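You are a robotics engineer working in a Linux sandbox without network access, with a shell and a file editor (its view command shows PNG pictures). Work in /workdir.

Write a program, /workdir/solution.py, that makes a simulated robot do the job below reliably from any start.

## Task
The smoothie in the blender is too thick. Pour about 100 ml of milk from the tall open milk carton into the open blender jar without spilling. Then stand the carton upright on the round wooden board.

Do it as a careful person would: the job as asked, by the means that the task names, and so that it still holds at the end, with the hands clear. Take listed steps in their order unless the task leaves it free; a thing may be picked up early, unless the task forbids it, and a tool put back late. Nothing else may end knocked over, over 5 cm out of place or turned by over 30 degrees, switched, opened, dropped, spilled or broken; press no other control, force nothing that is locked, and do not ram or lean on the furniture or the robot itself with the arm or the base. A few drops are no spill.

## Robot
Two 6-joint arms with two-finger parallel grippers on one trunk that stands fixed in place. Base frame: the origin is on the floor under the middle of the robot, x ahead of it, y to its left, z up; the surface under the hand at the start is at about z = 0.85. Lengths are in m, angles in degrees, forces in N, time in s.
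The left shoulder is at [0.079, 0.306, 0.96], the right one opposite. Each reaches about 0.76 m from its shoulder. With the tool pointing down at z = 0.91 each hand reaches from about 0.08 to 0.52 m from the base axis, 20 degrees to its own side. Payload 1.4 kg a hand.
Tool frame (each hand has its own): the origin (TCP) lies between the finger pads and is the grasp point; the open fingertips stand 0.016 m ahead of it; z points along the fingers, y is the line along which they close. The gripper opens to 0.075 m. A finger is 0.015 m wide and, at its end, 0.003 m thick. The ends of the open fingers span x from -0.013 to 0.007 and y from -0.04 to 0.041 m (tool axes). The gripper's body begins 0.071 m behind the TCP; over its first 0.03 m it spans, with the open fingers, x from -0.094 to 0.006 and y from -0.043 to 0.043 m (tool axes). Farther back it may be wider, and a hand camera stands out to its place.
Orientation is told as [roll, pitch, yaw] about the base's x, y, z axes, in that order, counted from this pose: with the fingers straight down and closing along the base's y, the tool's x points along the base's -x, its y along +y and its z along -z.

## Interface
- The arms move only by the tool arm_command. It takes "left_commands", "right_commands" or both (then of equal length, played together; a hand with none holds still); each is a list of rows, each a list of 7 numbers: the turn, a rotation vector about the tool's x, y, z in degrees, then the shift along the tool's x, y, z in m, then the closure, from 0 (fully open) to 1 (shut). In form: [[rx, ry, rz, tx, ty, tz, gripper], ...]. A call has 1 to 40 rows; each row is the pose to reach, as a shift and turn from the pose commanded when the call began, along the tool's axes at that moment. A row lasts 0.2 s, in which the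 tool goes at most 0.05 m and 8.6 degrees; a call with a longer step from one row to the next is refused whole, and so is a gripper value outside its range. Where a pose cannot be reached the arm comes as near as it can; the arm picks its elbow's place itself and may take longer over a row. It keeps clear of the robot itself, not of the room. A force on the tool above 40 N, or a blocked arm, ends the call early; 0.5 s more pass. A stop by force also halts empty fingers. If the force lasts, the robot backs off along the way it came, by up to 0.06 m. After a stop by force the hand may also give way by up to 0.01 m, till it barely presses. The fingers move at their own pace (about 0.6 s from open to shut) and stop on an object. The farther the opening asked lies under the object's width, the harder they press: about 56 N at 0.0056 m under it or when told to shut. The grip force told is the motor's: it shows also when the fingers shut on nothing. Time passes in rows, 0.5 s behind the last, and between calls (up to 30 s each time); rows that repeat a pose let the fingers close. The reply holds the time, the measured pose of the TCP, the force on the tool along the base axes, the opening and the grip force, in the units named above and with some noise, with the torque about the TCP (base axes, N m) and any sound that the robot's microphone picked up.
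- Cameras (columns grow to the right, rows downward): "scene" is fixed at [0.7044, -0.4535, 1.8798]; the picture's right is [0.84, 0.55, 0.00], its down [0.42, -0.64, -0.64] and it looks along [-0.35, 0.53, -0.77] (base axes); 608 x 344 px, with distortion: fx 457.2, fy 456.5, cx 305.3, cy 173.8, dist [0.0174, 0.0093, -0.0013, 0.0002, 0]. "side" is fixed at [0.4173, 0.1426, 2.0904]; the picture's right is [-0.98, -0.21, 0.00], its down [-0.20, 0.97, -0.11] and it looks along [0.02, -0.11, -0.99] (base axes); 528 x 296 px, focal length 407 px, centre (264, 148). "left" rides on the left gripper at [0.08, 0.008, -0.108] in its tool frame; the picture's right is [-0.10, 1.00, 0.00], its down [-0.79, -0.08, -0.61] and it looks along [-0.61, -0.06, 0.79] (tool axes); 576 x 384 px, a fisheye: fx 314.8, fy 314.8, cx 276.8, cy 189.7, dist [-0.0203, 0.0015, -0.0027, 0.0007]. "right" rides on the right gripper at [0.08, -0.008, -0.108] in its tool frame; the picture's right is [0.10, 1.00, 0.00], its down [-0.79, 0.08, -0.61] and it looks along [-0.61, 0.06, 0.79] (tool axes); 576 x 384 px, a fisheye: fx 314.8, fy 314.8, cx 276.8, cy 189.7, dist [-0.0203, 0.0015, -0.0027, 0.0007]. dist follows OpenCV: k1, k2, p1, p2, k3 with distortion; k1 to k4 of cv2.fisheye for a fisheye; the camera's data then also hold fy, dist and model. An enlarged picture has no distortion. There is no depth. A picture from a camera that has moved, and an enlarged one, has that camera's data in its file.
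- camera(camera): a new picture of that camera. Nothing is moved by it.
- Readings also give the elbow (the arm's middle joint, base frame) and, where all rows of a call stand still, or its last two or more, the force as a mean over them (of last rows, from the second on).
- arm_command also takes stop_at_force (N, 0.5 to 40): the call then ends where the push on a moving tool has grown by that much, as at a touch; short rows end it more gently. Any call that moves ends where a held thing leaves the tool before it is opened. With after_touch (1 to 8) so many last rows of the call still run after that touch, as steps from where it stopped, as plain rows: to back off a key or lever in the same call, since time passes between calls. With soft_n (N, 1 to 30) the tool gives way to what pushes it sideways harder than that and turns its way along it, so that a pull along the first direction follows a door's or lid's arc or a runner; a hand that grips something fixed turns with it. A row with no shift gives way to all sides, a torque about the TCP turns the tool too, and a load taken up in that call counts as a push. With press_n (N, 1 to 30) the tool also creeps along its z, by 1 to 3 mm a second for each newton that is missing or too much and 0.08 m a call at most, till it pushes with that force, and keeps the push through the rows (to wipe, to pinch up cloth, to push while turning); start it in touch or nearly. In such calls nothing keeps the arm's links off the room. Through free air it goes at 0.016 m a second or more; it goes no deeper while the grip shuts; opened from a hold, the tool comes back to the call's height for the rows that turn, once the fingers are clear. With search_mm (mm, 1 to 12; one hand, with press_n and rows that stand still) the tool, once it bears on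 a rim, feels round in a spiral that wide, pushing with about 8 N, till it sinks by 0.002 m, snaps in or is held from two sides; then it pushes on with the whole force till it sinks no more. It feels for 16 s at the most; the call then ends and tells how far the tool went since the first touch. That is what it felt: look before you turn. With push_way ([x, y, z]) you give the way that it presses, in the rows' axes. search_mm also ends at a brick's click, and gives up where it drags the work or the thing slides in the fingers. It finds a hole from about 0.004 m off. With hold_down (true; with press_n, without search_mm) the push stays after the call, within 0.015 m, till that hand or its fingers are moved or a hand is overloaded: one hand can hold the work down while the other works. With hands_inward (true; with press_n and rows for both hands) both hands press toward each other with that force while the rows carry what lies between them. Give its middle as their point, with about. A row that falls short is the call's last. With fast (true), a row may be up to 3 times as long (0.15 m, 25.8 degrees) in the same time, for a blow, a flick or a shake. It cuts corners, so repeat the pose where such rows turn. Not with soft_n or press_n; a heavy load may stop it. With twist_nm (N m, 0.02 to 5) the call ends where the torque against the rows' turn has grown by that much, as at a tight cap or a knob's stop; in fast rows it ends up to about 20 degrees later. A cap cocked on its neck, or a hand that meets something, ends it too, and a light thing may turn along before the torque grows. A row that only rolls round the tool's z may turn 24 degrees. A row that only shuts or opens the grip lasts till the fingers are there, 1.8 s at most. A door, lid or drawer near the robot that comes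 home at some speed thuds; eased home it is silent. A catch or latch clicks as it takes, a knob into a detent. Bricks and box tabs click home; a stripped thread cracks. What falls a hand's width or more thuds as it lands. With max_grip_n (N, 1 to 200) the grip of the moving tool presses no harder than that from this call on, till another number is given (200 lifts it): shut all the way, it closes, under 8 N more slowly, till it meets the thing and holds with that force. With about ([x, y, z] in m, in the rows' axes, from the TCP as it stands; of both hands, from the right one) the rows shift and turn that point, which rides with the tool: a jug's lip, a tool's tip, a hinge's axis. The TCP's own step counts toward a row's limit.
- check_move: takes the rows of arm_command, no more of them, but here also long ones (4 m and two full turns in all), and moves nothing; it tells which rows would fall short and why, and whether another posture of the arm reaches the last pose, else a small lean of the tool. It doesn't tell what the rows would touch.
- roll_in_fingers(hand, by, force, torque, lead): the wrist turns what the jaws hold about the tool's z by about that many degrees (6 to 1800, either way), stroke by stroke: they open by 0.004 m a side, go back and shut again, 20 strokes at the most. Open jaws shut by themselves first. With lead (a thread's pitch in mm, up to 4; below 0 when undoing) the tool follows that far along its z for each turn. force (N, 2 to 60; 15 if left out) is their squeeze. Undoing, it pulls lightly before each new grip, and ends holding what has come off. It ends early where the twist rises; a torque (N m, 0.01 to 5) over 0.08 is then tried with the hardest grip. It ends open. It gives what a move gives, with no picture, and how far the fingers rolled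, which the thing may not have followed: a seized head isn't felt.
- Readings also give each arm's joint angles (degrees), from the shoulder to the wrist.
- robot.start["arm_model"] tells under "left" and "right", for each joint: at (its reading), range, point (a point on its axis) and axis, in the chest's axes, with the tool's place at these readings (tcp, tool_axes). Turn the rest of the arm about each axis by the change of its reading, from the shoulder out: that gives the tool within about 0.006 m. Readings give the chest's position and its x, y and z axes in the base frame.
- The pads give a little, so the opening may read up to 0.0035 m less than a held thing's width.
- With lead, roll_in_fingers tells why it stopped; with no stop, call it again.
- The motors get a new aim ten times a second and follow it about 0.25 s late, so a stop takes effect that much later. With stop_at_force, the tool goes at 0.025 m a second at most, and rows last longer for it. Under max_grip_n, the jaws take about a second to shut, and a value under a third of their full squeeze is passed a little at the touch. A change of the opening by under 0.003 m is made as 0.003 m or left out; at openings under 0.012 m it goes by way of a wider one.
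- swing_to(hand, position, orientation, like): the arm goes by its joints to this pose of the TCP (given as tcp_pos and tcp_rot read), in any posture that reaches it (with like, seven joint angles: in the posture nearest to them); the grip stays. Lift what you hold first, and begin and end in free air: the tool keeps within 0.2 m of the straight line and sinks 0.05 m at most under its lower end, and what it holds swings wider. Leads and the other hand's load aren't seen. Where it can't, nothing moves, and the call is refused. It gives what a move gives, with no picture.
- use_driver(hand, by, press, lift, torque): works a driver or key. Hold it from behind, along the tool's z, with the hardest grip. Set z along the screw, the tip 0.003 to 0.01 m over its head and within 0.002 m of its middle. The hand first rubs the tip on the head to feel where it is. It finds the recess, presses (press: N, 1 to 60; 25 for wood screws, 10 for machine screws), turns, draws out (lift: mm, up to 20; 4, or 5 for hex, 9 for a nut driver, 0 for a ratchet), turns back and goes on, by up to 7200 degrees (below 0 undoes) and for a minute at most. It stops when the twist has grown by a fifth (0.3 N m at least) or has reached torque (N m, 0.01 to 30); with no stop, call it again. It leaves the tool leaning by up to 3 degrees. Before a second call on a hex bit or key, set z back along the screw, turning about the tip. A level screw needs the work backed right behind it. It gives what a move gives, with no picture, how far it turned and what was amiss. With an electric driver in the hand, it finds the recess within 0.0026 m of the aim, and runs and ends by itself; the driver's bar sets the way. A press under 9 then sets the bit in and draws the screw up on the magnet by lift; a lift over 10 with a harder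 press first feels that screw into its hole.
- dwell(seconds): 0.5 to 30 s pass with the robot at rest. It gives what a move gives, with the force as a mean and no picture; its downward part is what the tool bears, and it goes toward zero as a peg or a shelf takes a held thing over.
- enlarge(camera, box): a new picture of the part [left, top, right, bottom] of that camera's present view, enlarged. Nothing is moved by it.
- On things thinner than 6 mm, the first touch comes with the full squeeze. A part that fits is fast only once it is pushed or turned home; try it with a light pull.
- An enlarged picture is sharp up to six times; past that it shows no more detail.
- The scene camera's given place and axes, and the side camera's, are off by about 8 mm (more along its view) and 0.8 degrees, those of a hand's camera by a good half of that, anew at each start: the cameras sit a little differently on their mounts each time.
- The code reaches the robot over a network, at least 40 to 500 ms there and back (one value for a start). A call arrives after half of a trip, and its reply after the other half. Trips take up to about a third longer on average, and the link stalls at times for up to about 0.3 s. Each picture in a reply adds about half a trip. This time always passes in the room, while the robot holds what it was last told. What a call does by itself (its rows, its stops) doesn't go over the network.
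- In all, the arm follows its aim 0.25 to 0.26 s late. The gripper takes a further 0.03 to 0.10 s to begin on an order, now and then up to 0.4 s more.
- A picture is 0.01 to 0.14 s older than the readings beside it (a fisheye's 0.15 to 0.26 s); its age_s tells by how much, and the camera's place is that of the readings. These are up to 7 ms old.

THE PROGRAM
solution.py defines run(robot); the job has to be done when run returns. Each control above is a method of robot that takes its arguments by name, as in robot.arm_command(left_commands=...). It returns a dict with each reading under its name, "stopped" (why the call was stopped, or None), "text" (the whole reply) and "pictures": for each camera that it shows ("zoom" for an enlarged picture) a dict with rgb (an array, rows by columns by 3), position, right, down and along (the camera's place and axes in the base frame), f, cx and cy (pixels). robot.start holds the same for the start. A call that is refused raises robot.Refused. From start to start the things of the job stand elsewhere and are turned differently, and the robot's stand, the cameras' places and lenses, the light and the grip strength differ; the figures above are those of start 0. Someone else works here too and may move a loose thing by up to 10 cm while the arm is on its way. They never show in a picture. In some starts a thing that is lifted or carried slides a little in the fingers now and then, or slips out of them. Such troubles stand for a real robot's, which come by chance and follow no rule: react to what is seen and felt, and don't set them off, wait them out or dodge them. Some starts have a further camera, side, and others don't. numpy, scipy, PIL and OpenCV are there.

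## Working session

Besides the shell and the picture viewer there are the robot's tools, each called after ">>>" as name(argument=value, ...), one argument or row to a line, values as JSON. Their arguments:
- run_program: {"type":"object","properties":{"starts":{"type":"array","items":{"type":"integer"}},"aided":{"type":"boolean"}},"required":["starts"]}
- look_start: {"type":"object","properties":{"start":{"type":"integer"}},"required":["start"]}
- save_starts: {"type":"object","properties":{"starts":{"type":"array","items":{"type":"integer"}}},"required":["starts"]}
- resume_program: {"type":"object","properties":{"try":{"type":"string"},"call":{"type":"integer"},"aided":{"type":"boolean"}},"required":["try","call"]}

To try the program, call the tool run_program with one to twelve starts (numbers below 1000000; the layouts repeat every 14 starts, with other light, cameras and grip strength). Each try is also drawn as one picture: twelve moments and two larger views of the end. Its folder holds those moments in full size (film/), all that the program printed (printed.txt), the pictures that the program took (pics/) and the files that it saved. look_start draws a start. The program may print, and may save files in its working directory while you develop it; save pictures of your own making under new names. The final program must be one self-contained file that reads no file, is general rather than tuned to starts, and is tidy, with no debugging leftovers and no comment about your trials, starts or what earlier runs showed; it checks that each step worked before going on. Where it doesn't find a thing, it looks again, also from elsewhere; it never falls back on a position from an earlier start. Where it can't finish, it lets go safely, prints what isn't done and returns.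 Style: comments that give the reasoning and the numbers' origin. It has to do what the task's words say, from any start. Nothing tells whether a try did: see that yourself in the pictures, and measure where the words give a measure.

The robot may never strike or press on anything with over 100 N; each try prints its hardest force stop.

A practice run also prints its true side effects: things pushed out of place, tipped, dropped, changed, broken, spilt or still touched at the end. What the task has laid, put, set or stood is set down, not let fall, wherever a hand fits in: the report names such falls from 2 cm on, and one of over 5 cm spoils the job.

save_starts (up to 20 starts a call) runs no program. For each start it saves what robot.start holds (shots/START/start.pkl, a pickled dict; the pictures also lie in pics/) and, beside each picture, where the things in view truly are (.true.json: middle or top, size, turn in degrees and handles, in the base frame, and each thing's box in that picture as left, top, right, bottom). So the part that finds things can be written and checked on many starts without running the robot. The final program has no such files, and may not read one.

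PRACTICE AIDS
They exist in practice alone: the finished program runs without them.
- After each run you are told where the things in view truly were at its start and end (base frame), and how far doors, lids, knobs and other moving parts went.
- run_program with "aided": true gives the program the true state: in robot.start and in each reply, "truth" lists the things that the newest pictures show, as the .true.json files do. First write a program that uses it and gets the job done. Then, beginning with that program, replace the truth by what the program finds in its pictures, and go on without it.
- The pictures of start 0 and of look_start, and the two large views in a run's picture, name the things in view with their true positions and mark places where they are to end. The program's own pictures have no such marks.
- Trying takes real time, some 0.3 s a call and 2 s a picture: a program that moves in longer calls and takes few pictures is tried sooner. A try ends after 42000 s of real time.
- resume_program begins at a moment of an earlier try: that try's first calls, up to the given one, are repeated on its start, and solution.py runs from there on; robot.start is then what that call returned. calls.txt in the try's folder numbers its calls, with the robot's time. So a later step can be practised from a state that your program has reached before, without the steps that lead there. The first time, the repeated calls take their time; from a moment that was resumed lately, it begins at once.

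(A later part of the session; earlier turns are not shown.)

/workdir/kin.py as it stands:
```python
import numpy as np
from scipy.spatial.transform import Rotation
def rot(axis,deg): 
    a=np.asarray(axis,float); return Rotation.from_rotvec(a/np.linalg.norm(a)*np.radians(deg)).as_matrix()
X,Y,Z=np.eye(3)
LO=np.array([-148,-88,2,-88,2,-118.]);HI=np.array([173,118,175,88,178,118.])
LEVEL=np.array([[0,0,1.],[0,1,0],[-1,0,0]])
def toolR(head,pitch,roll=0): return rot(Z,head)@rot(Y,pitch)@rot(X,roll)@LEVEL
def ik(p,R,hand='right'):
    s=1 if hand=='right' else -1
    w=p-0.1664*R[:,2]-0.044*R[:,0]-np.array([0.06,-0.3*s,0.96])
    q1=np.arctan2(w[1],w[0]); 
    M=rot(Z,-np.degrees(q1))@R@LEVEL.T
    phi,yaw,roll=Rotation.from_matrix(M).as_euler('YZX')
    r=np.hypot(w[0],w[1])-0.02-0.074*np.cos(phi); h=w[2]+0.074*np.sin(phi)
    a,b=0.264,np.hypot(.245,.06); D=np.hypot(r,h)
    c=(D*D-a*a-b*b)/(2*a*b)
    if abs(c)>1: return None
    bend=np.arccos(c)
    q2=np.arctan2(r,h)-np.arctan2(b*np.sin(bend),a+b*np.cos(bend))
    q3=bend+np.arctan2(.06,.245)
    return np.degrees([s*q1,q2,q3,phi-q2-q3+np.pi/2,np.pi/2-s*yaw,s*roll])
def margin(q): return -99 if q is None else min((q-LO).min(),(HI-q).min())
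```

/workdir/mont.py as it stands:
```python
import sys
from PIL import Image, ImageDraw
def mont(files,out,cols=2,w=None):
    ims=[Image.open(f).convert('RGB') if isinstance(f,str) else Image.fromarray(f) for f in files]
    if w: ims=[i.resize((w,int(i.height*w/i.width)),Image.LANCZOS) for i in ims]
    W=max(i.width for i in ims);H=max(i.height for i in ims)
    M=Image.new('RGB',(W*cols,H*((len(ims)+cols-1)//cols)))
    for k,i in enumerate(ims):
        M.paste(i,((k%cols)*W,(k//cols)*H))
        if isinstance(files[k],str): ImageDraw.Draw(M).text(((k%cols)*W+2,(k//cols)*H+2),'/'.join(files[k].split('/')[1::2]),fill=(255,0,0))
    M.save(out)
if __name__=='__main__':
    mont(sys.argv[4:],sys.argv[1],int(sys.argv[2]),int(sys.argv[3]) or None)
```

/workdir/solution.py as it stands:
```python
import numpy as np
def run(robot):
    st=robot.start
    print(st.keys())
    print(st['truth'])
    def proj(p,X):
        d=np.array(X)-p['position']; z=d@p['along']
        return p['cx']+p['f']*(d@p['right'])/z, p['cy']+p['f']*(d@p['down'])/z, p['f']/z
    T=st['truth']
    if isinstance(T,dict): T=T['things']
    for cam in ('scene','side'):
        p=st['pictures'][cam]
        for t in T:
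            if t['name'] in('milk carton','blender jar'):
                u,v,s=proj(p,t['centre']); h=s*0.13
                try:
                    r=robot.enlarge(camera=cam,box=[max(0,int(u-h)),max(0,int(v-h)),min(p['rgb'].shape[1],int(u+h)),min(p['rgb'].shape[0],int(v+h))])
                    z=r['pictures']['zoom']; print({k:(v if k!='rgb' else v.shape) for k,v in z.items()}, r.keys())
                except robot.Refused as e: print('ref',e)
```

```bash
cd /workdir && cat > arm0.py <<'E'

DOWN=np.diag([-1.,1,-1])
np.set_printoptions(precision=4,suppress=True,linewidth=160)
class Arm:
    def __init__(s,robot,hand):
        s.robot=robot;s.hand=hand;s.take(robot.start);s.cp,s.cR=s.p.copy(),s.R.copy();s.grip=0
    def take(s,r):
        h=s.hand;s.r=r
        s.p=np.array(r[h+'_tcp_pos']);s.R=Rotation.from_euler('xyz',r[h+'_tcp_rot'],degrees=True).as_matrix()@DOWN
        s.q=np.delete(r[h+'_joint angles'],2)
    def log(s,tag=''):
        h=s.hand;r=s.r
        print(tag,'t',r['time_s'],'p',s.p,'err mm',((s.p-s.cp)*1e3).round(1),'deg',Rotation.from_matrix(s.R@s.cR.T).as_rotvec(degrees=True).round(1),'q',s.q,'dq',(s.q-ik(s.cp,s.cR,h)).round(1),'F',r[h+'_contact_force'],r[h+'_torque'],'w',r[h+'_grip_width'],r[h+'_gripper_force'],r['stopped'],list(r.get('pictures',{})))
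    def play(s,poses,**kw):
        for i in range(0,len(poses),40):
            ch=poses[i:i+40]
            rows=[[*map(float,Rotation.from_matrix(s.cR.T@R).as_rotvec(degrees=True)),*map(float,s.cR.T@(p-s.cp)),s.grip] for p,R in ch]
            r=s.robot.arm_command(**{s.hand+'_commands':rows},**kw);s.cp,s.cR=ch[-1];s.take(r)
            if r['stopped']: print(r['text']);break
        return r
    def move(s,p,R=None,v=0.03,w=6,hold=0,**kw):
        R=s.cR if R is None else R;p=np.array(p,float)
        rv=Rotation.from_matrix(R@s.cR.T).as_rotvec()
        n=int(max(1,np.ceil(1.5*max(np.linalg.norm(p-s.cp)/v,np.degrees(np.linalg.norm(rv))/w))))
        ts=np.arange(1,n+1)/n;ts=ts*ts*(3-2*ts);ts=list(ts)+[1]*hold
        return s.play([(s.cp+(p-s.cp)*t,Rotation.from_rotvec(rv*t).as_matrix()@s.cR) for t in ts],**kw)
E
cat kin.py arm0.py > solution.py; cat >> solution.py <<'E'
import pickle
def run(robot):
    T={t['name']:t for t in robot.start['truth']}
    c=T['milk carton'];P=np.array(c['centre']);P[2]=0.96
    rad=np.degrees(np.arctan2(P[1]+.3,P[0]-.06))
    head=rad+(c['yaw']-rad+45)%90-45
    a=Arm(robot,'right');a.log()
    rec=[]
    def snap(tag):
        r=robot.camera(camera='right');rec.append((tag,a.p,a.R,a.q,r['pictures']['right']))
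    r=a.move(a.p+[0,0,0.1]);a.log('up');print(r['text'],r.keys())
    a.move(a.cp+[-0.03,0,0.2],toolR(0,60));a.log('up2');snap('up2')
    R=toolR(head,20);u=rot(Z,head)@X
    a.move(P-0.15*u+[0,0,0.24],R);a.log('over');snap('over')
    a.move(P-0.15*u+[0,0,0.12],R);a.log('mid');snap('mid')
    a.move(P-0.15*u,R);a.log('low');snap('low')
    r=robot.dwell(seconds=2);a.take(r);a.log('dwell')
    r=robot.enlarge(camera='right',box=[150,40,420,340]);rec.append(('zoom',a.p,a.R,a.q,r['pictures']['zoom']))
    a.move(P-0.11*u,R);a.log('11');snap('11')
    a.move(P-0.08*u,R);a.log('08');snap('08')
    s=np.cross(Z,u)
    for k in (1,1,1,1,-1,-1,-1,-1,-1,-1,-1,-1):
        a.move(a.cp+s*0.0015*k);a.log('side')
    snap('s')
    pickle.dump((rec,T),open('rec.pkl','wb'))
E
```

```text
(no output)
```

>>> run_program(
  starts=[1,5],
  aided=true,
)

```text
start 1: the program crashed; ended at 2 s after 2 calls; force stops 0; side effects: none; picture: runs/003_start1/film.png
truly, at the start (base frame, m): milk carton middle [0.413, -0.188, 0.966], turned 89.0 degrees; blender jar middle [0.637, -0.03, 1.068], turned -90.0 degrees; round wooden board middle [0.373, 0.257, 0.865], turned -83.0 degrees; blender speed dial middle [0.567, -0.079, 0.89], turned to 0.0 degrees (shut 0.0, open 100.0); tall glass middle [0.59, 0.38, 0.918], turned -90.0 degrees; top drawer middle [0.508, 0.55, 0.728], slid to 0.0 (shut 0.0, open 0.475); kitchen scale tare button middle [0.577, 0.681, 0.869], slid to -0.0 (shut 0.0, open 0.002); plastic milk jug middle [0.611, 0.255, 0.925], turned 120.0 degrees; blender base middle [0.638, -0.031, 0.919], turned -90.0 degrees
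truly, at the end (base frame, m): milk carton middle [0.413, -0.188, 0.966], turned 89.0 degrees; blender jar middle [0.637, -0.03, 1.068], turned -90.0 degrees; round wooden board middle [0.373, 0.257, 0.865], turned -83.0 degrees; blender speed dial middle [0.567, -0.079, 0.89], turned to 0.0 degrees (shut 0.0, open 100.0); tall glass middle [0.59, 0.38, 0.918], turned -90.0 degrees; top drawer middle [0.508, 0.55, 0.728], slid to 0.0 (shut 0.0, open 0.475); kitchen scale tare button middle [0.577, 0.681, 0.869], slid to -0.0 (shut 0.0, open 0.002); plastic milk jug middle [0.611, 0.255, 0.925], turned 120.0 degrees; blender base middle [0.638, -0.031, 0.919], turned -90.0 degrees
truly, parts that move: blender speed dial turns from 0 (shut) to 100 (open) degrees: 0 at the start, 0 to 0 on the way, 0 at the end; top drawer slides from 0 (shut) to 475 (open) mm: 0 at the start, 0 to 0 on the way, 0 at the end; kitchen scale tare button slides from 0 (shut) to 2 (open) mm: -0 at the start, -0 to -0 on the way, -0 at the end
7.9  -0.   -0.1] F [0.3, -0.2, 0.5] [-0.02, 0.02, 0.03] w 0.075 0.0 None []
time_s: 0.8
left_tcp_pos: [0.2371, 0.4634, 1.0347]
left_tcp_rot: [0.7, 0.0, 0.2]
left_contact_force: [-0.1, 0.2, -0.1]
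left_torque: [-0.01, 0.02, 0.03]
left_grip_width: 0.075
left_gripper_force: 0.1
left_joint angles: [-36.2, 1.4, 0.0, 90.7, 87.5, 90.5, -35.9]
left_elbow: [0.0809, 0.316, 1.224]
right_tcp_pos: [0.3034, -0.3013, 1.0333]
right_tcp_rot: [-0.5, 0.5, 0.4]
right_contact_force: [0.3, -0.2, 0.5]
right_torque: [-0.02, 0.02, 0.03]
right_grip_width: 0.075
right_gripper_force: 0.0
right_joint angles: [0.1, 4.8, 0.0, 87.5, 88.2, 90.5, -0.4]
right_elbow: [0.102, -0.2999, 1.2231]
right hand out of reach, approached as far as the arm can: row 1 (row 1: joint 4 at its end (1 is at the shoulder); short by 0.008 m and 0.0 degrees)
right joints allow a turn about the tool's z of: [90.0, -90.0]
chest position: [-0.0, 0.0002, 0.9599]
chest axes: [[1.0, 0.0, 0.0], [0.0, 1.0, 0.0], [0.0, 0.0, 1.0]] dict_keys(['stopped', 'text', 'time_s', 'left_tcp_pos', 'left_tcp_rot', 'left_contact_force', 'left_torque', 'left_grip_width', 'left_gripper_force', 'left_joint angles', 'left_elbow', 'right_tcp_pos', 'right_tcp_rot', 'right_contact_force', 'right_torque', 'right_grip_width', 'right_gripper_force', 'right_joint angles', 'right_elbow', 'right hand out of reach, approached as far as the arm can', "right joints allow a turn about the tool's z of", 'chest position', 'chest axes', 'truth', 'pictures'])
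Traceback (most recent call last):
  File "solution.py", line 61, in run
    a.move(a.cp+[-0.03,0,0.2],toolR(0,60));a.log('up2');snap('up2')
                                           ~~~~~^^^^^^^
  File "solution.py", line 36, in log
    print(tag,'t',r['time_s'],'p',s.p,'err mm',((s.p-s.cp)*1e3).round(1),'deg',Rotation.from_matrix(s.R@s.cR.T).as_rotvec(degrees=True).round(1),'q',s.q,'dq',(s.q-ik(s.cp,s.cR,h)).round(1),'F',r[h+'_contact_force'],r[h+'_torque'],'w',r[h+'_grip_width'],r[h+'_gripper_force'],r['stopped'],list(r.get('pictures',{})))
                                                                                                                                                               ~~~^~~~~~~~~~~~~~~~
TypeError: unsupported operand type(s) for -: 'float' and 'NoneType'

start 5: the program ran to its end; ended at 25 s after 28 calls; force stops 0; side effects: none; picture: runs/003_start5/film.png
truly, at the start (base frame, m): milk carton middle [0.481, -0.135, 0.966], turned -130.0 degrees; blender jar middle [0.637, -0.03, 1.068], turned -90.0 degrees; round wooden board middle [0.41, 0.15, 0.865], turned -90.0 degrees; blender speed dial middle [0.567, -0.079, 0.89], turned to 0.0 degrees (shut 0.0, open 100.0); tall glass middle [0.59, 0.38, 0.918], turned -90.0 degrees; plastic milk jug middle [0.611, 0.255, 0.925], turned 120.0 degrees; top drawer middle [0.508, 0.55, 0.728], slid to 0.0 (shut 0.0, open 0.475); blender base middle [0.638, -0.031, 0.919], turned -90.0 degrees; blender cord middle [0.648, -0.582, 0.863]; spoon middle [0.62, 0.48, 0.859], turned 4.0 degrees; tall glass middle [0.71, 0.35, 0.918], turned -90.0 degrees; right cupboard door middle [0.309, -0.349, 0.481], turned to 0.0 degrees (shut 0.0, open 108.0); second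 drawer middle [0.508, 0.55, 0.596], slid to 0.0 (shut 0.0, open 0.475); microwave door middle [0.801, -0.431, 0.984], turned to 0.0 degrees (shut 0.0, open 100.0)
truly, at the end (base frame, m): milk carton middle [0.481, -0.135, 0.966], turned -130.0 degrees; blender jar middle [0.637, -0.03, 1.068], turned -90.0 degrees; round wooden board middle [0.41, 0.15, 0.865], turned -90.0 degrees; blender speed dial middle [0.567, -0.079, 0.89], turned to 0.0 degrees (shut 0.0, open 100.0); blender base middle [0.638, -0.031, 0.919], turned -90.0 degrees; tall glass middle [0.59, 0.38, 0.918], turned -90.0 degrees; plastic milk jug middle [0.611, 0.255, 0.925], turned 120.0 degrees; top drawer middle [0.508, 0.55, 0.728], slid to 0.0 (shut 0.0, open 0.475); spoon middle [0.62, 0.48, 0.859], turned 4.0 degrees; tall glass middle [0.71, 0.35, 0.918], turned -90.0 degrees; second drawer middle [0.508, 0.55, 0.596], slid to 0.0 (shut 0.0, open 0.475); right cupboard door middle [0.309, -0.349, 0.481], turned to 0.0 degrees (shut 0.0, open 108.0); lid middle [0.82, -0.07, 0.855], turned -90.0 degrees; blender cord middle [0.648, -0.582, 0.863]
truly, parts that move: blender speed dial turns from 0 (shut) to 100 (open) degrees: 0 at the start, 0 to 0 on the way, 0 at the end; top drawer slides from 0 (shut) to 475 (open) mm: 0 at the start, 0 to 0 on the way, 0 at the end; right cupboard door turns from 0 (shut) to 108 (open) degrees: 0 at the start, 0 to 0 on the way, 0 at the end; second drawer slides from 0 (shut) to 475 (open) mm: 0 at the start, 0 to 0 on the way, 0 at the end; microwave door turns from 0 (shut) to 100 (open) degrees: 0 at the start, 0 to 0 on the way, 0 at the end
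1.3, 6.3] [-0.55, 0.48, -0.01] w 0.075 0.0 None []
side t 17.5 p [ 0.404  -0.2006  0.8868] err mm [-23.3  -6.2 -73.2] deg [-0.9  8.9 -1.7] q [ -1.    2.1 146.3 -19.6  45.1 -22.8] dq [-0.5  7.6  6.6 -5.2  1.6 -0.2] F [-0.9, -3.5, 4.8] [-0.49, 0.45, 0.03] w 0.075 0.1 None []
side t 18.3 p [ 0.404  -0.2006  0.8869] err mm [-22.1  -7.2 -73.1] deg [-0.9  8.9 -1.6] q [ -1.    2.1 146.4 -19.6  45.1 -22.8] dq [-0.7  7.9  6.5 -5.1  1.4 -0.4] F [1.3, -3.4, 5.6] [-0.85, 0.83, 0.14] w 0.075 0.0 None []
side t 19.1 p [ 0.4037 -0.2004  0.8876] err mm [-21.3  -8.  -72.4] deg [-0.9  8.7 -1.7] q [ -1.    1.9 146.6 -19.9  45.1 -22.7] dq [-0.9  7.9  6.4 -5.3  1.3 -0.4] F [2.2, -3.0, 4.8] [-0.64, 0.69, 0.13] w 0.075 0.1 None []
side t 19.8 p [ 0.4037 -0.2005  0.8875] err mm [-22.4  -7.1 -72.5] deg [-0.9  8.7 -1.8] q [ -1.    1.9 146.6 -19.9  45.1 -22.7] dq [-0.7  7.7  6.7 -5.4  1.4 -0.3] F [0.4, -2.3, 5.0] [-0.71, 0.7, 0.12] w 0.075 0.1 None []
side t 20.6 p [ 0.4037 -0.2008  0.8874] err mm [-23.6  -6.4 -72.6] deg [-0.9  8.7 -1.8] q [ -1.1   2.  146.6 -19.9  45.1 -22.8] dq [-0.6  7.5  6.9 -5.5  1.6 -0.2] F [-1.9, -0.9, 5.9] [-0.74, 0.59, -0.03] w 0.075 0.0 None []
side t 21.3 p [ 0.4039 -0.201   0.8874] err mm [-24.5  -5.7 -72.6] deg [-0.9  8.7 -1.8] q [ -1.1   2.  146.6 -19.9  45.  -22.8] dq [-0.4  7.2  7.2 -5.6  1.7 -0.1] F [-3.5, 0.6, 6.2] [-0.73, 0.48, -0.06] w 0.075 0.1 None []
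side t 22.1 p [ 0.4042 -0.2015  0.8872] err mm [-25.4  -5.2 -72.8] deg [-0.8  8.8 -1.8] q [ -1.2   2.1 146.5 -19.9  44.9 -22.8] dq [-0.3  7.1  7.4 -5.7  1.8  0. ] F [-5.2, 0.7, 6.1] [-1.03, 0.73, -0.06] w 0.075 0.0 None []
side t 22.8 p [ 0.4044 -0.2019  0.8865] err mm [-26.3  -4.7 -73.5] deg [-0.7  9.2 -1.8] q [ -1.3   2.3 146.2 -19.5  44.9 -22.7] dq [-0.2  7.   7.3 -5.4  1.9  0.3] F [-5.0, 0.6, 7.1] [-0.99, 0.7, -0.15] w 0.075 0.0 None []
side t 23.7 p [ 0.4044 -0.2024  0.8866] err mm [-27.5  -4.2 -73.4] deg [-0.5  9.3 -1.8] q [ -1.5   2.4 146.  -19.2  44.6 -22.7] dq [-0.2  6.8  7.4 -5.2  1.8  0.4] F [-5.9, 1.2, 6.7] [-0.77, 0.56, -0.19] w 0.075 0.1 None []
side t 24.4 p [ 0.4054 -0.2025  0.886 ] err mm [-27.6  -3.3 -74. ] deg [-0.4  9.8 -1.9] q [ -1.5   2.8 145.7 -18.9  44.6 -22.4] dq [ 0.   7.   7.4 -5.   1.9  0.9] F [-6.5, 0.7, 7.9] [-1.02, 0.77, -0.19] w 0.075 0.1 None []
side t 25.2 p [ 0.4055 -0.2032  0.8858] err mm [-28.7  -3.1 -74.2] deg [-0.2 10.2 -1.9] q [ -1.7   3.  145.3 -18.4  44.3 -22.4] dq [-0.   6.9  7.2 -4.7  1.8  1. ] F [-6.4, 0.7, 7.4] [-0.97, 0.75, -0.21] w 0.075 0.0 None []
```

```bash
cd /workdir && head -12 runs/003_start5/printed.txt; python3 mont.py pics/a.png 2 0 runs/003_start5/pics/0*[1-9]*_*.png
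```

```text
 t 0.0 p [ 0.3978 -0.3012  0.8843] err mm [0. 0. 0.] deg [0. 0. 0.] q [-0.3 26.8 93.3 59.7 89.8 -0.4] dq [-0.  0. -0. -0.  0. -0.] F [-0.9, 0.5, 1.3] [-0.01, 0.01, 0.0] w 0.075 0.0 None ['scene', 'right', 'left', 'side']
up t 1.6 p [ 0.397  -0.3024  0.9797] err mm [-0.8 -1.2 -4.6] deg [-0.   0.5 -0.1] q [-0.5 24.8 74.3 81.1 89.8 -0.5] dq [-0.2  0.2  0.8 -0.6  0.  -0.1] F [-1.2, -0.7, -0.6] [-0.02, -0.04, -0.01] w 0.075 0.0 None []
time_s: 1.6
left_tcp_pos: [0.3072, 0.2975, 0.8853]
left_tcp_rot: [-0.4, -0.4, -0.6]
left_contact_force: [0.3, 0.0, -0.1]
left_torque: [-0.02, 0.0, 0.02]
left_grip_width: 0.075
left_gripper_force: 0.1
left_joint angles: [0.4, 7.8, 0.0, 118.2, 53.6, 89.6, -0.2]
left_elbow: [0.1161, 0.3, 1.222]
right_tcp_pos: [0.397, -0.3024, 0.9797]
```

View /workdir/pics/a.png

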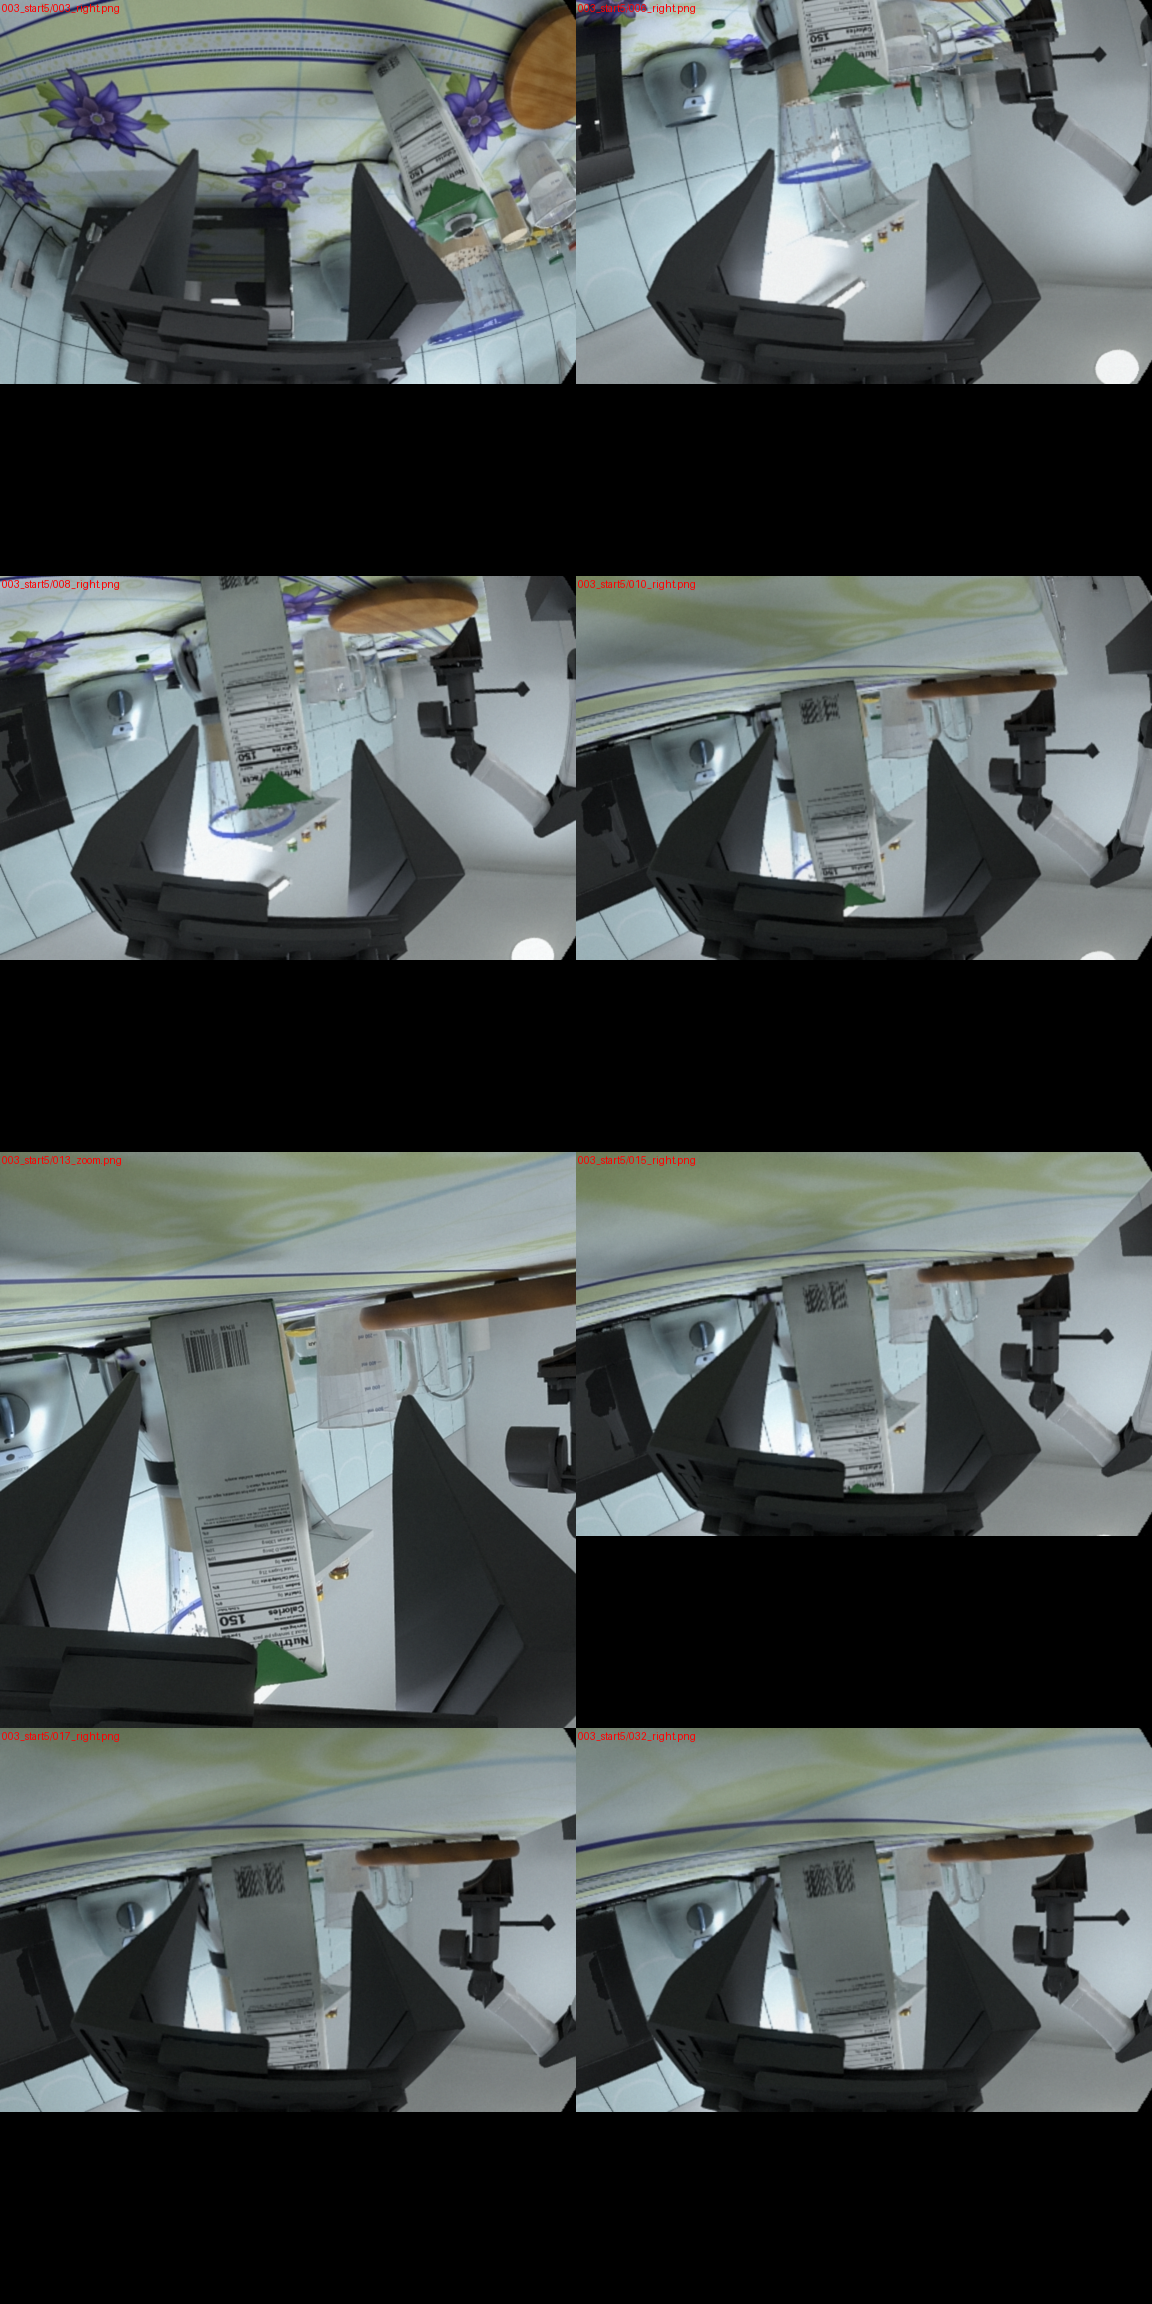

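```bash
cd /workdir && grep -E "^(up2|over|mid|low|dwell|11|08|side)" runs/003_start5/printed.txt | head -8 | cut -c1-220
```

```text
up2 t 3.5 p [ 0.379  -0.3026  1.108 ] err mm [ 11.2  -1.4 -76.3] deg [-0.1 10.6 -0.1] q [-0.4  9.5 63.5 87.5 90.  -0.3] dq [-0.1 -0.3 19.9 -9.1  0.1 -0.1] F [0.9, -0.7, 0.1] [-0.02, -0.03, -0.02] w 0.075 0.1 None []
over t 7.4 p [ 0.3969 -0.2507  1.1253] err mm [ 12.3  -0.8 -74.7] deg [-0.  10.5 -0.4] q [-12.4  -8.   94.7  53.8  35.5 -35.6] dq [ 1.6  3.8  9.4 -2.4  3.1 -0.6] F [1.3, -0.6, 2.7] [-0.03, 0.09, -0.1] w 0.075 0.1 None []
mid t 9.2 p [ 0.376  -0.2485  1.0088] err mm [ -8.6   1.4 -71.2] deg [-0.1 10.6 -0.3] q [-13.  -14.4 126.4  29.2  35.1 -36.4] dq [ 1.   5.   7.  -0.5  2.7 -1.4] F [3.9, -1.5, 2.0] [-0.02, 0.13, -0.1] w 0.075 0.1 None []
low t 11.2 p [ 0.3567 -0.248   0.8923] err mm [-27.9   1.9 -67.7] deg [-0.2  9.9 -0.4] q [-13.9  -6.9 149.8  -1.5  34.6 -37.6] dq [ 0.1  6.8  6.2 -1.3  2.2 -2.6] F [-0.5, 0.7, 2.9] [0.0, 0.11, -0.04] w 0.075 0.0 None []
dwell t 13.9 p [ 0.3568 -0.248   0.8919] err mm [-27.8   1.9 -68.1] deg [-0.2  9.9 -0.4] q [-13.9  -6.8 149.8  -1.6  34.6 -37.6] dq [ 0.1  6.9  6.2 -1.4  2.2 -2.6] F [0.3, 0.9, 1.9] [-0.01, 0.12, -0.04] w 0.075 0.0 None 
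11 t 14.9 p [ 0.3819 -0.2236  0.8863] err mm [-28.4  -4.3 -73.7] deg [-0.5  9.9 -1.4] q [ -6.7  -1.8 148.9 -13.3  40.3 -28.2] dq [-0.6  7.3  7.1 -3.7  1.5 -1.3] F [-4.3, -2.7, 5.3] [-0.38, 0.42, 0.12] w 0.075 0.0 None []
08 t 15.9 p [ 0.4029 -0.2077  0.8842] err mm [-26.7 -11.4 -75.8] deg [-1.   9.9 -2.7] q [ -2.1   2.1 146.2 -18.2  45.1 -23.1] dq [-1.2  7.1  7.1 -4.   2.  -0.3] F [-5.0, -3.5, 7.1] [-0.94, 0.88, 0.02] w 0.075 0.0 None []
side t 16.8 p [ 0.4033 -0.2018  0.8862] err mm [-25.1  -6.5 -73.8] deg [-1.   9.2 -1.7] q [ -1.2   2.1 146.3 -19.1  45.  -23. ] dq [-0.5  7.3  6.9 -4.8  1.7 -0.3] F [-2.3, -1.3, 6.3] [-0.55, 0.48, -0.01] w 0.075 0.0 None
```

```bash
cd /workdir && cat >> kin.py <<'E'
def fk(q,hand='right'):
    s=1 if hand=='right' else -1
    R=rot(Z,s*q[0]);p=np.array([0.06,-0.3*s,0.96])+R@[0.02,0,0]
    R=R@rot(Y,q[1]);p=p+R@[0,0,0.264]
    R=R@rot(Y,q[2]-90);p=p+R@[0.245,0,0.06]
    R=R@rot(Y,q[3]);p=p+R@[0.074,0,0]
    R=R@rot(Z,s*(90-q[4]))@rot(X,s*q[5])
    return p+R@[0.1664,0,-0.044],R@LEVEL
E
cat > t2.py <<'E'
from kin import *
np.set_printoptions(precision=0,suppress=True,linewidth=160)
q=np.array([10,20,100,20,60,30.]);print(ik(*fk(q,'left'),'left'))
for jar in([.637,.07],[.687,-.08],[.637,-.03]):
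  for side in (1,-1):
    for az in range(-90,150,15):
      for spin in (0,):
        out=[]
        for tilt in (0,30,55,75,95):
            # carton frame: x approach, z up
            C=rot(Z,az)@rot(Y,tilt)@rot(Z,-90*side+spin)
            d=rot(Z,az)@X
            sp=np.array([*jar,1.162])+{0:-0.17,30:-0.09,55:-0.03,75:-0.02,95:-0.02}[tilt]*d+Z*{0:0.09,30:0.09,55:0.08,75:0.065,95:0.06}[tilt]
            q=ik(sp-C@Z*0.123,C@toolR(0,18))
            out.append(q)
        m=[margin(q) for q in out]
        if min(m[1:])>0:print(jar,side,az,spin,np.array(m),out[2],out[4])
E
python3 t2.py
```

```text
[ 10.  20. 100.  20.  60.  30.]
[0.687, -0.08] 1 75 0 [63. 46. 26. 32. 21.] [ 23.  49.  28.  30. 142. -43.] [ 24.  44.  44.  -0. 147. -97.]
[0.687, -0.08] 1 90 0 [51. 43. 38. 44. 22.] [ 19.  43.  40.  19. 123. -50.] [ 19.  41.  48.  -1. 127. -96.]
[0.687, -0.08] 1 105 0 [-99.  15.  32.  40.  23.] [ 15.  47.  34.  20. 104. -54.] [ 15.  44.  44.   1. 108. -95.]
[0.687, -0.08] -1 -60 0 [32. 34. 36. 43. 22.] [22. 44. 38. 18. 68. 52.] [22. 42. 47. -0. 64. 96.]
[0.687, -0.08] -1 -45 0 [58. 46. 36. 42. 22.] [18. 44. 38. 22. 49. 47.] [17. 42. 48. -1. 44. 96.]
[0.637, -0.03] 1 75 0 [55. 40. 29. 24. 20.] [ 31.  39.  44.  27. 149. -39.] [ 31.  36.  57.  -7. 154. -98.]
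[0.637, -0.03] 1 90 0 [68. 59. 47. 44. 22.] [ 27.  34.  56.  14. 131. -47.] [ 27.  33.  62.  -7. 135. -96.]
[0.637, -0.03] 1 105 0 [50. 52. 54. 44. 23.] [ 22.  34.  56.  11. 111. -52.] [ 22.  33.  61.  -6. 115. -95.]
[0.637, -0.03] 1 120 0 [-99.  27.  45.  43.  23.] [ 17.  40.  47.  14.  92. -56.] [ 18.  37.  54.  -3.  96. -95.]
[0.637, -0.03] -1 -60 0 [38. 46. 52. 44. 23.] [30. 35. 54. 11. 75. 54.] [29. 34. 60. -5. 71. 95.]
[0.637, -0.03] -1 -45 0 [64. 58. 54. 46. 22.] [25. 33. 57. 12. 56. 49.] [25. 32. 63. -7. 52. 96.]
[0.637, -0.03] -1 -30 0 [62. 46. 35. 31. 21.] [21. 37. 50. 21. 37. 42.] [20. 34. 59. -7. 32. 97.]
```

```bash
cd /workdir && sed -i 's/if min(m\[1:\])>0:print/if jar[1]>0 and side==1 and az>60:print/' t2.py && python3 t2.py
```

```text
[ 10.  20. 100.  20.  60.  30.]
[0.637, 0.07] 1 75 0 [ 44. -99. -99. -99. -99.] None None
[0.637, 0.07] 1 90 0 [ 54.  30. -99. -99.  19.] None [ 37.  56.  21.  10. 144. -97.]
[0.637, 0.07] 1 105 0 [ 33.  18. -99.  23.  22.] None [ 32.  51.  30.   7. 125. -96.]
[0.637, 0.07] 1 120 0 [-99 -99 -99 -99 -99] None None
[0.637, 0.07] 1 135 0 [-99 -99 -99 -99 -99] None None
```

```bash
cd /workdir && cat > t2.py <<'E'
from kin import *
np.set_printoptions(precision=0,suppress=True,linewidth=160)
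for jar in([.637,.07],[.69,.10]):
  for side in (1,):
    for az in range(75,150,15):
      for spin in (0,15,30,-15):
        out=[]
        for tilt in (0,30,55,75,95):
            C=rot(Z,az)@rot(Y,tilt)@rot(Z,-90*side+spin)
            d=rot(Z,az)@X
            sp=np.array([*jar,1.162])+{0:-0.17,30:-0.09,55:-0.03,75:-0.02,95:-0.02}[tilt]*d+Z*{0:0.09,30:0.09,55:0.08,75:0.065,95:0.06}[tilt]
            q=ik(sp-C@Z*0.123,C@toolR(0,12))
            out.append(q)
        m=[margin(q) for q in out]
        if min(m[1:])>0:print(jar,side,az,spin,np.array(m),out[2],out[4])
E
python3 t2.py
```

```text
[0.637, 0.07] 1 90 0 [63. 51. 36. 39. 22.] [ 36.  46.  38.  16. 135. -49.] [ 36.  45.  40.   3. 138. -96.]
[0.637, 0.07] 1 90 -15 [45. 35. 33. 32. 10.] [ 37.  48.  48. -15. 145. -60.] [  35.   44.   58.  -34.  134. -108.]
[0.637, 0.07] 1 105 0 [52. 46. 39. 41. 23.] [ 31.  45.  41.  12. 115. -52.] [ 31.  45.  42.   3. 118. -95.]
[0.637, 0.07] 1 105 -15 [45. 49. 50. 39. 18.] [ 33.  45.  52. -14. 126. -56.] [  30.   43.   58.  -28.  115. -100.]
[0.637, 0.07] 1 120 -15 [-99.  37.  46.  44.  24.] [ 29.  47.  48. -11. 107. -54.] [ 26.  48.  49. -23.  97. -94.]
```

```bash
cd /workdir && cat >> arm0.py <<'E'
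    def swing(s,p,R,v=0.035,w=6.5):
        q0=ik(s.cp,s.cR,s.hand);q1=ik(np.array(p,float),R,s.hand)
        assert margin(q1)>0,(p,q1)
        for n in range(2,200):
            ts=np.arange(0,n+1)/n;ts=ts*ts*(3-2*ts)
            P=[fk(q0+(q1-q0)*t,s.hand) for t in ts]
            if all(np.linalg.norm(a[0]-b[0])<v and np.degrees(Rotation.from_matrix(a[1].T@b[1]).magnitude())<w for a,b in zip(P,P[1:])):break
        return s.play(P[1:])
E
python3 - <<'E'
s=open('/workdir/arm0.py').read()
s=s.replace("        for i in range(0,len(poses),40):","        for p,R in poses: assert margin(ik(p,R,s.hand))>0,(p,ik(p,R,s.hand))\n        for i in range(0,len(poses),40):")
open('/workdir/arm0.py','w').write(s)
E
cat kin.py arm0.py > solution.py; cat >> solution.py <<'E'
import pickle
def run(robot):
    T={t['name']:t for t in robot.start['truth']}
    a=Arm(robot,'right');b=Arm(robot,'left')
    rec=[]
    def snap(tag,arm,box=None):
        cam=arm if isinstance(arm,str) else arm.hand
        r=robot.camera(camera=cam) if box is None else robot.enlarge(camera=cam,box=box)
        T.update({t['name']:t for t in r['truth']})
        arm=a if isinstance(arm,str) else arm
        rec.append(dict(tag=tag,cam=cam,p=arm.p,R=arm.R,q=arm.q,pic=r['pictures'][cam if box is None else 'zoom'],T=dict(T)))
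    snap('fing',a,[140,120,420,330])
    for arm in(a,b):
        if arm.p[2]<0.99: arm.move([*arm.p[:2],0.995])
        s=1 if arm is a else -1
        hd=s*arm.q[0];u=rot(Z,hd)@X
        arm.swing(np.array([0.06,-0.3*s,1.17])+0.24*u,toolR(hd,55));arm.log('up')
        hd=s*(15 if arm is a else 25);u=rot(Z,hd)@X
        arm.swing(np.array([0.06,-0.3*s,1.17])+0.24*u,toolR(hd,55));arm.log('survey');snap('survey',arm)
    snap('scene','scene')
    J=np.array(T['blender jar']['centre']);d=rot(Z,120)@X
    b.swing([*(J+0.25*d)[:2],1.12],toolR(-60,27));b.log('obs');snap('obs',b);snap('obsz',b,[180,0,380,290])
    c=T['milk carton'];P=np.array(c['centre']);P[2]=0.96
    rad=np.degrees(np.arctan2(P[1]+.3,P[0]-.06))
    head=rad+(c['yaw']-rad+45)%90-45
    u=rot(Z,head)@X
    a.swing(P-0.13*u+[0,0,0.2],toolR(head,45));a.log('over');snap('over',a)
    a.move(P-0.13*u+[0,0,0.09],toolR(head,35));a.log('mid');snap('mid',a);snap('midz',a,[150,0,410,310])
    R=toolR(head,12)
    a.move(P-0.12*u+[0,0,0.02],R);a.log('low');snap('low',a);snap('lowz',a,[150,0,410,310])
    a.move(P-0.075*u+[0,0,0.01],R);a.log('08');snap('08z',a,[150,0,410,310])
    s=np.cross(Z,u)
    for k in (1,1,1,1,-1,-1,-1,-1,-1,-1,-1,-1):
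        a.move(a.cp+s*0.0015*k);a.log('side %.1f %.1f'%((a.cp-P)@s*1e3,(a.p-P)@s*1e3))
    snap('08z2',a,[150,0,410,310])
    pickle.dump(rec,open('rec.pkl','wb'))
    print('.'*1700)
E
sed -i "s/print('.'\*1700)/print(' '*1700)/" solution.py
```

```text
(no output)
```

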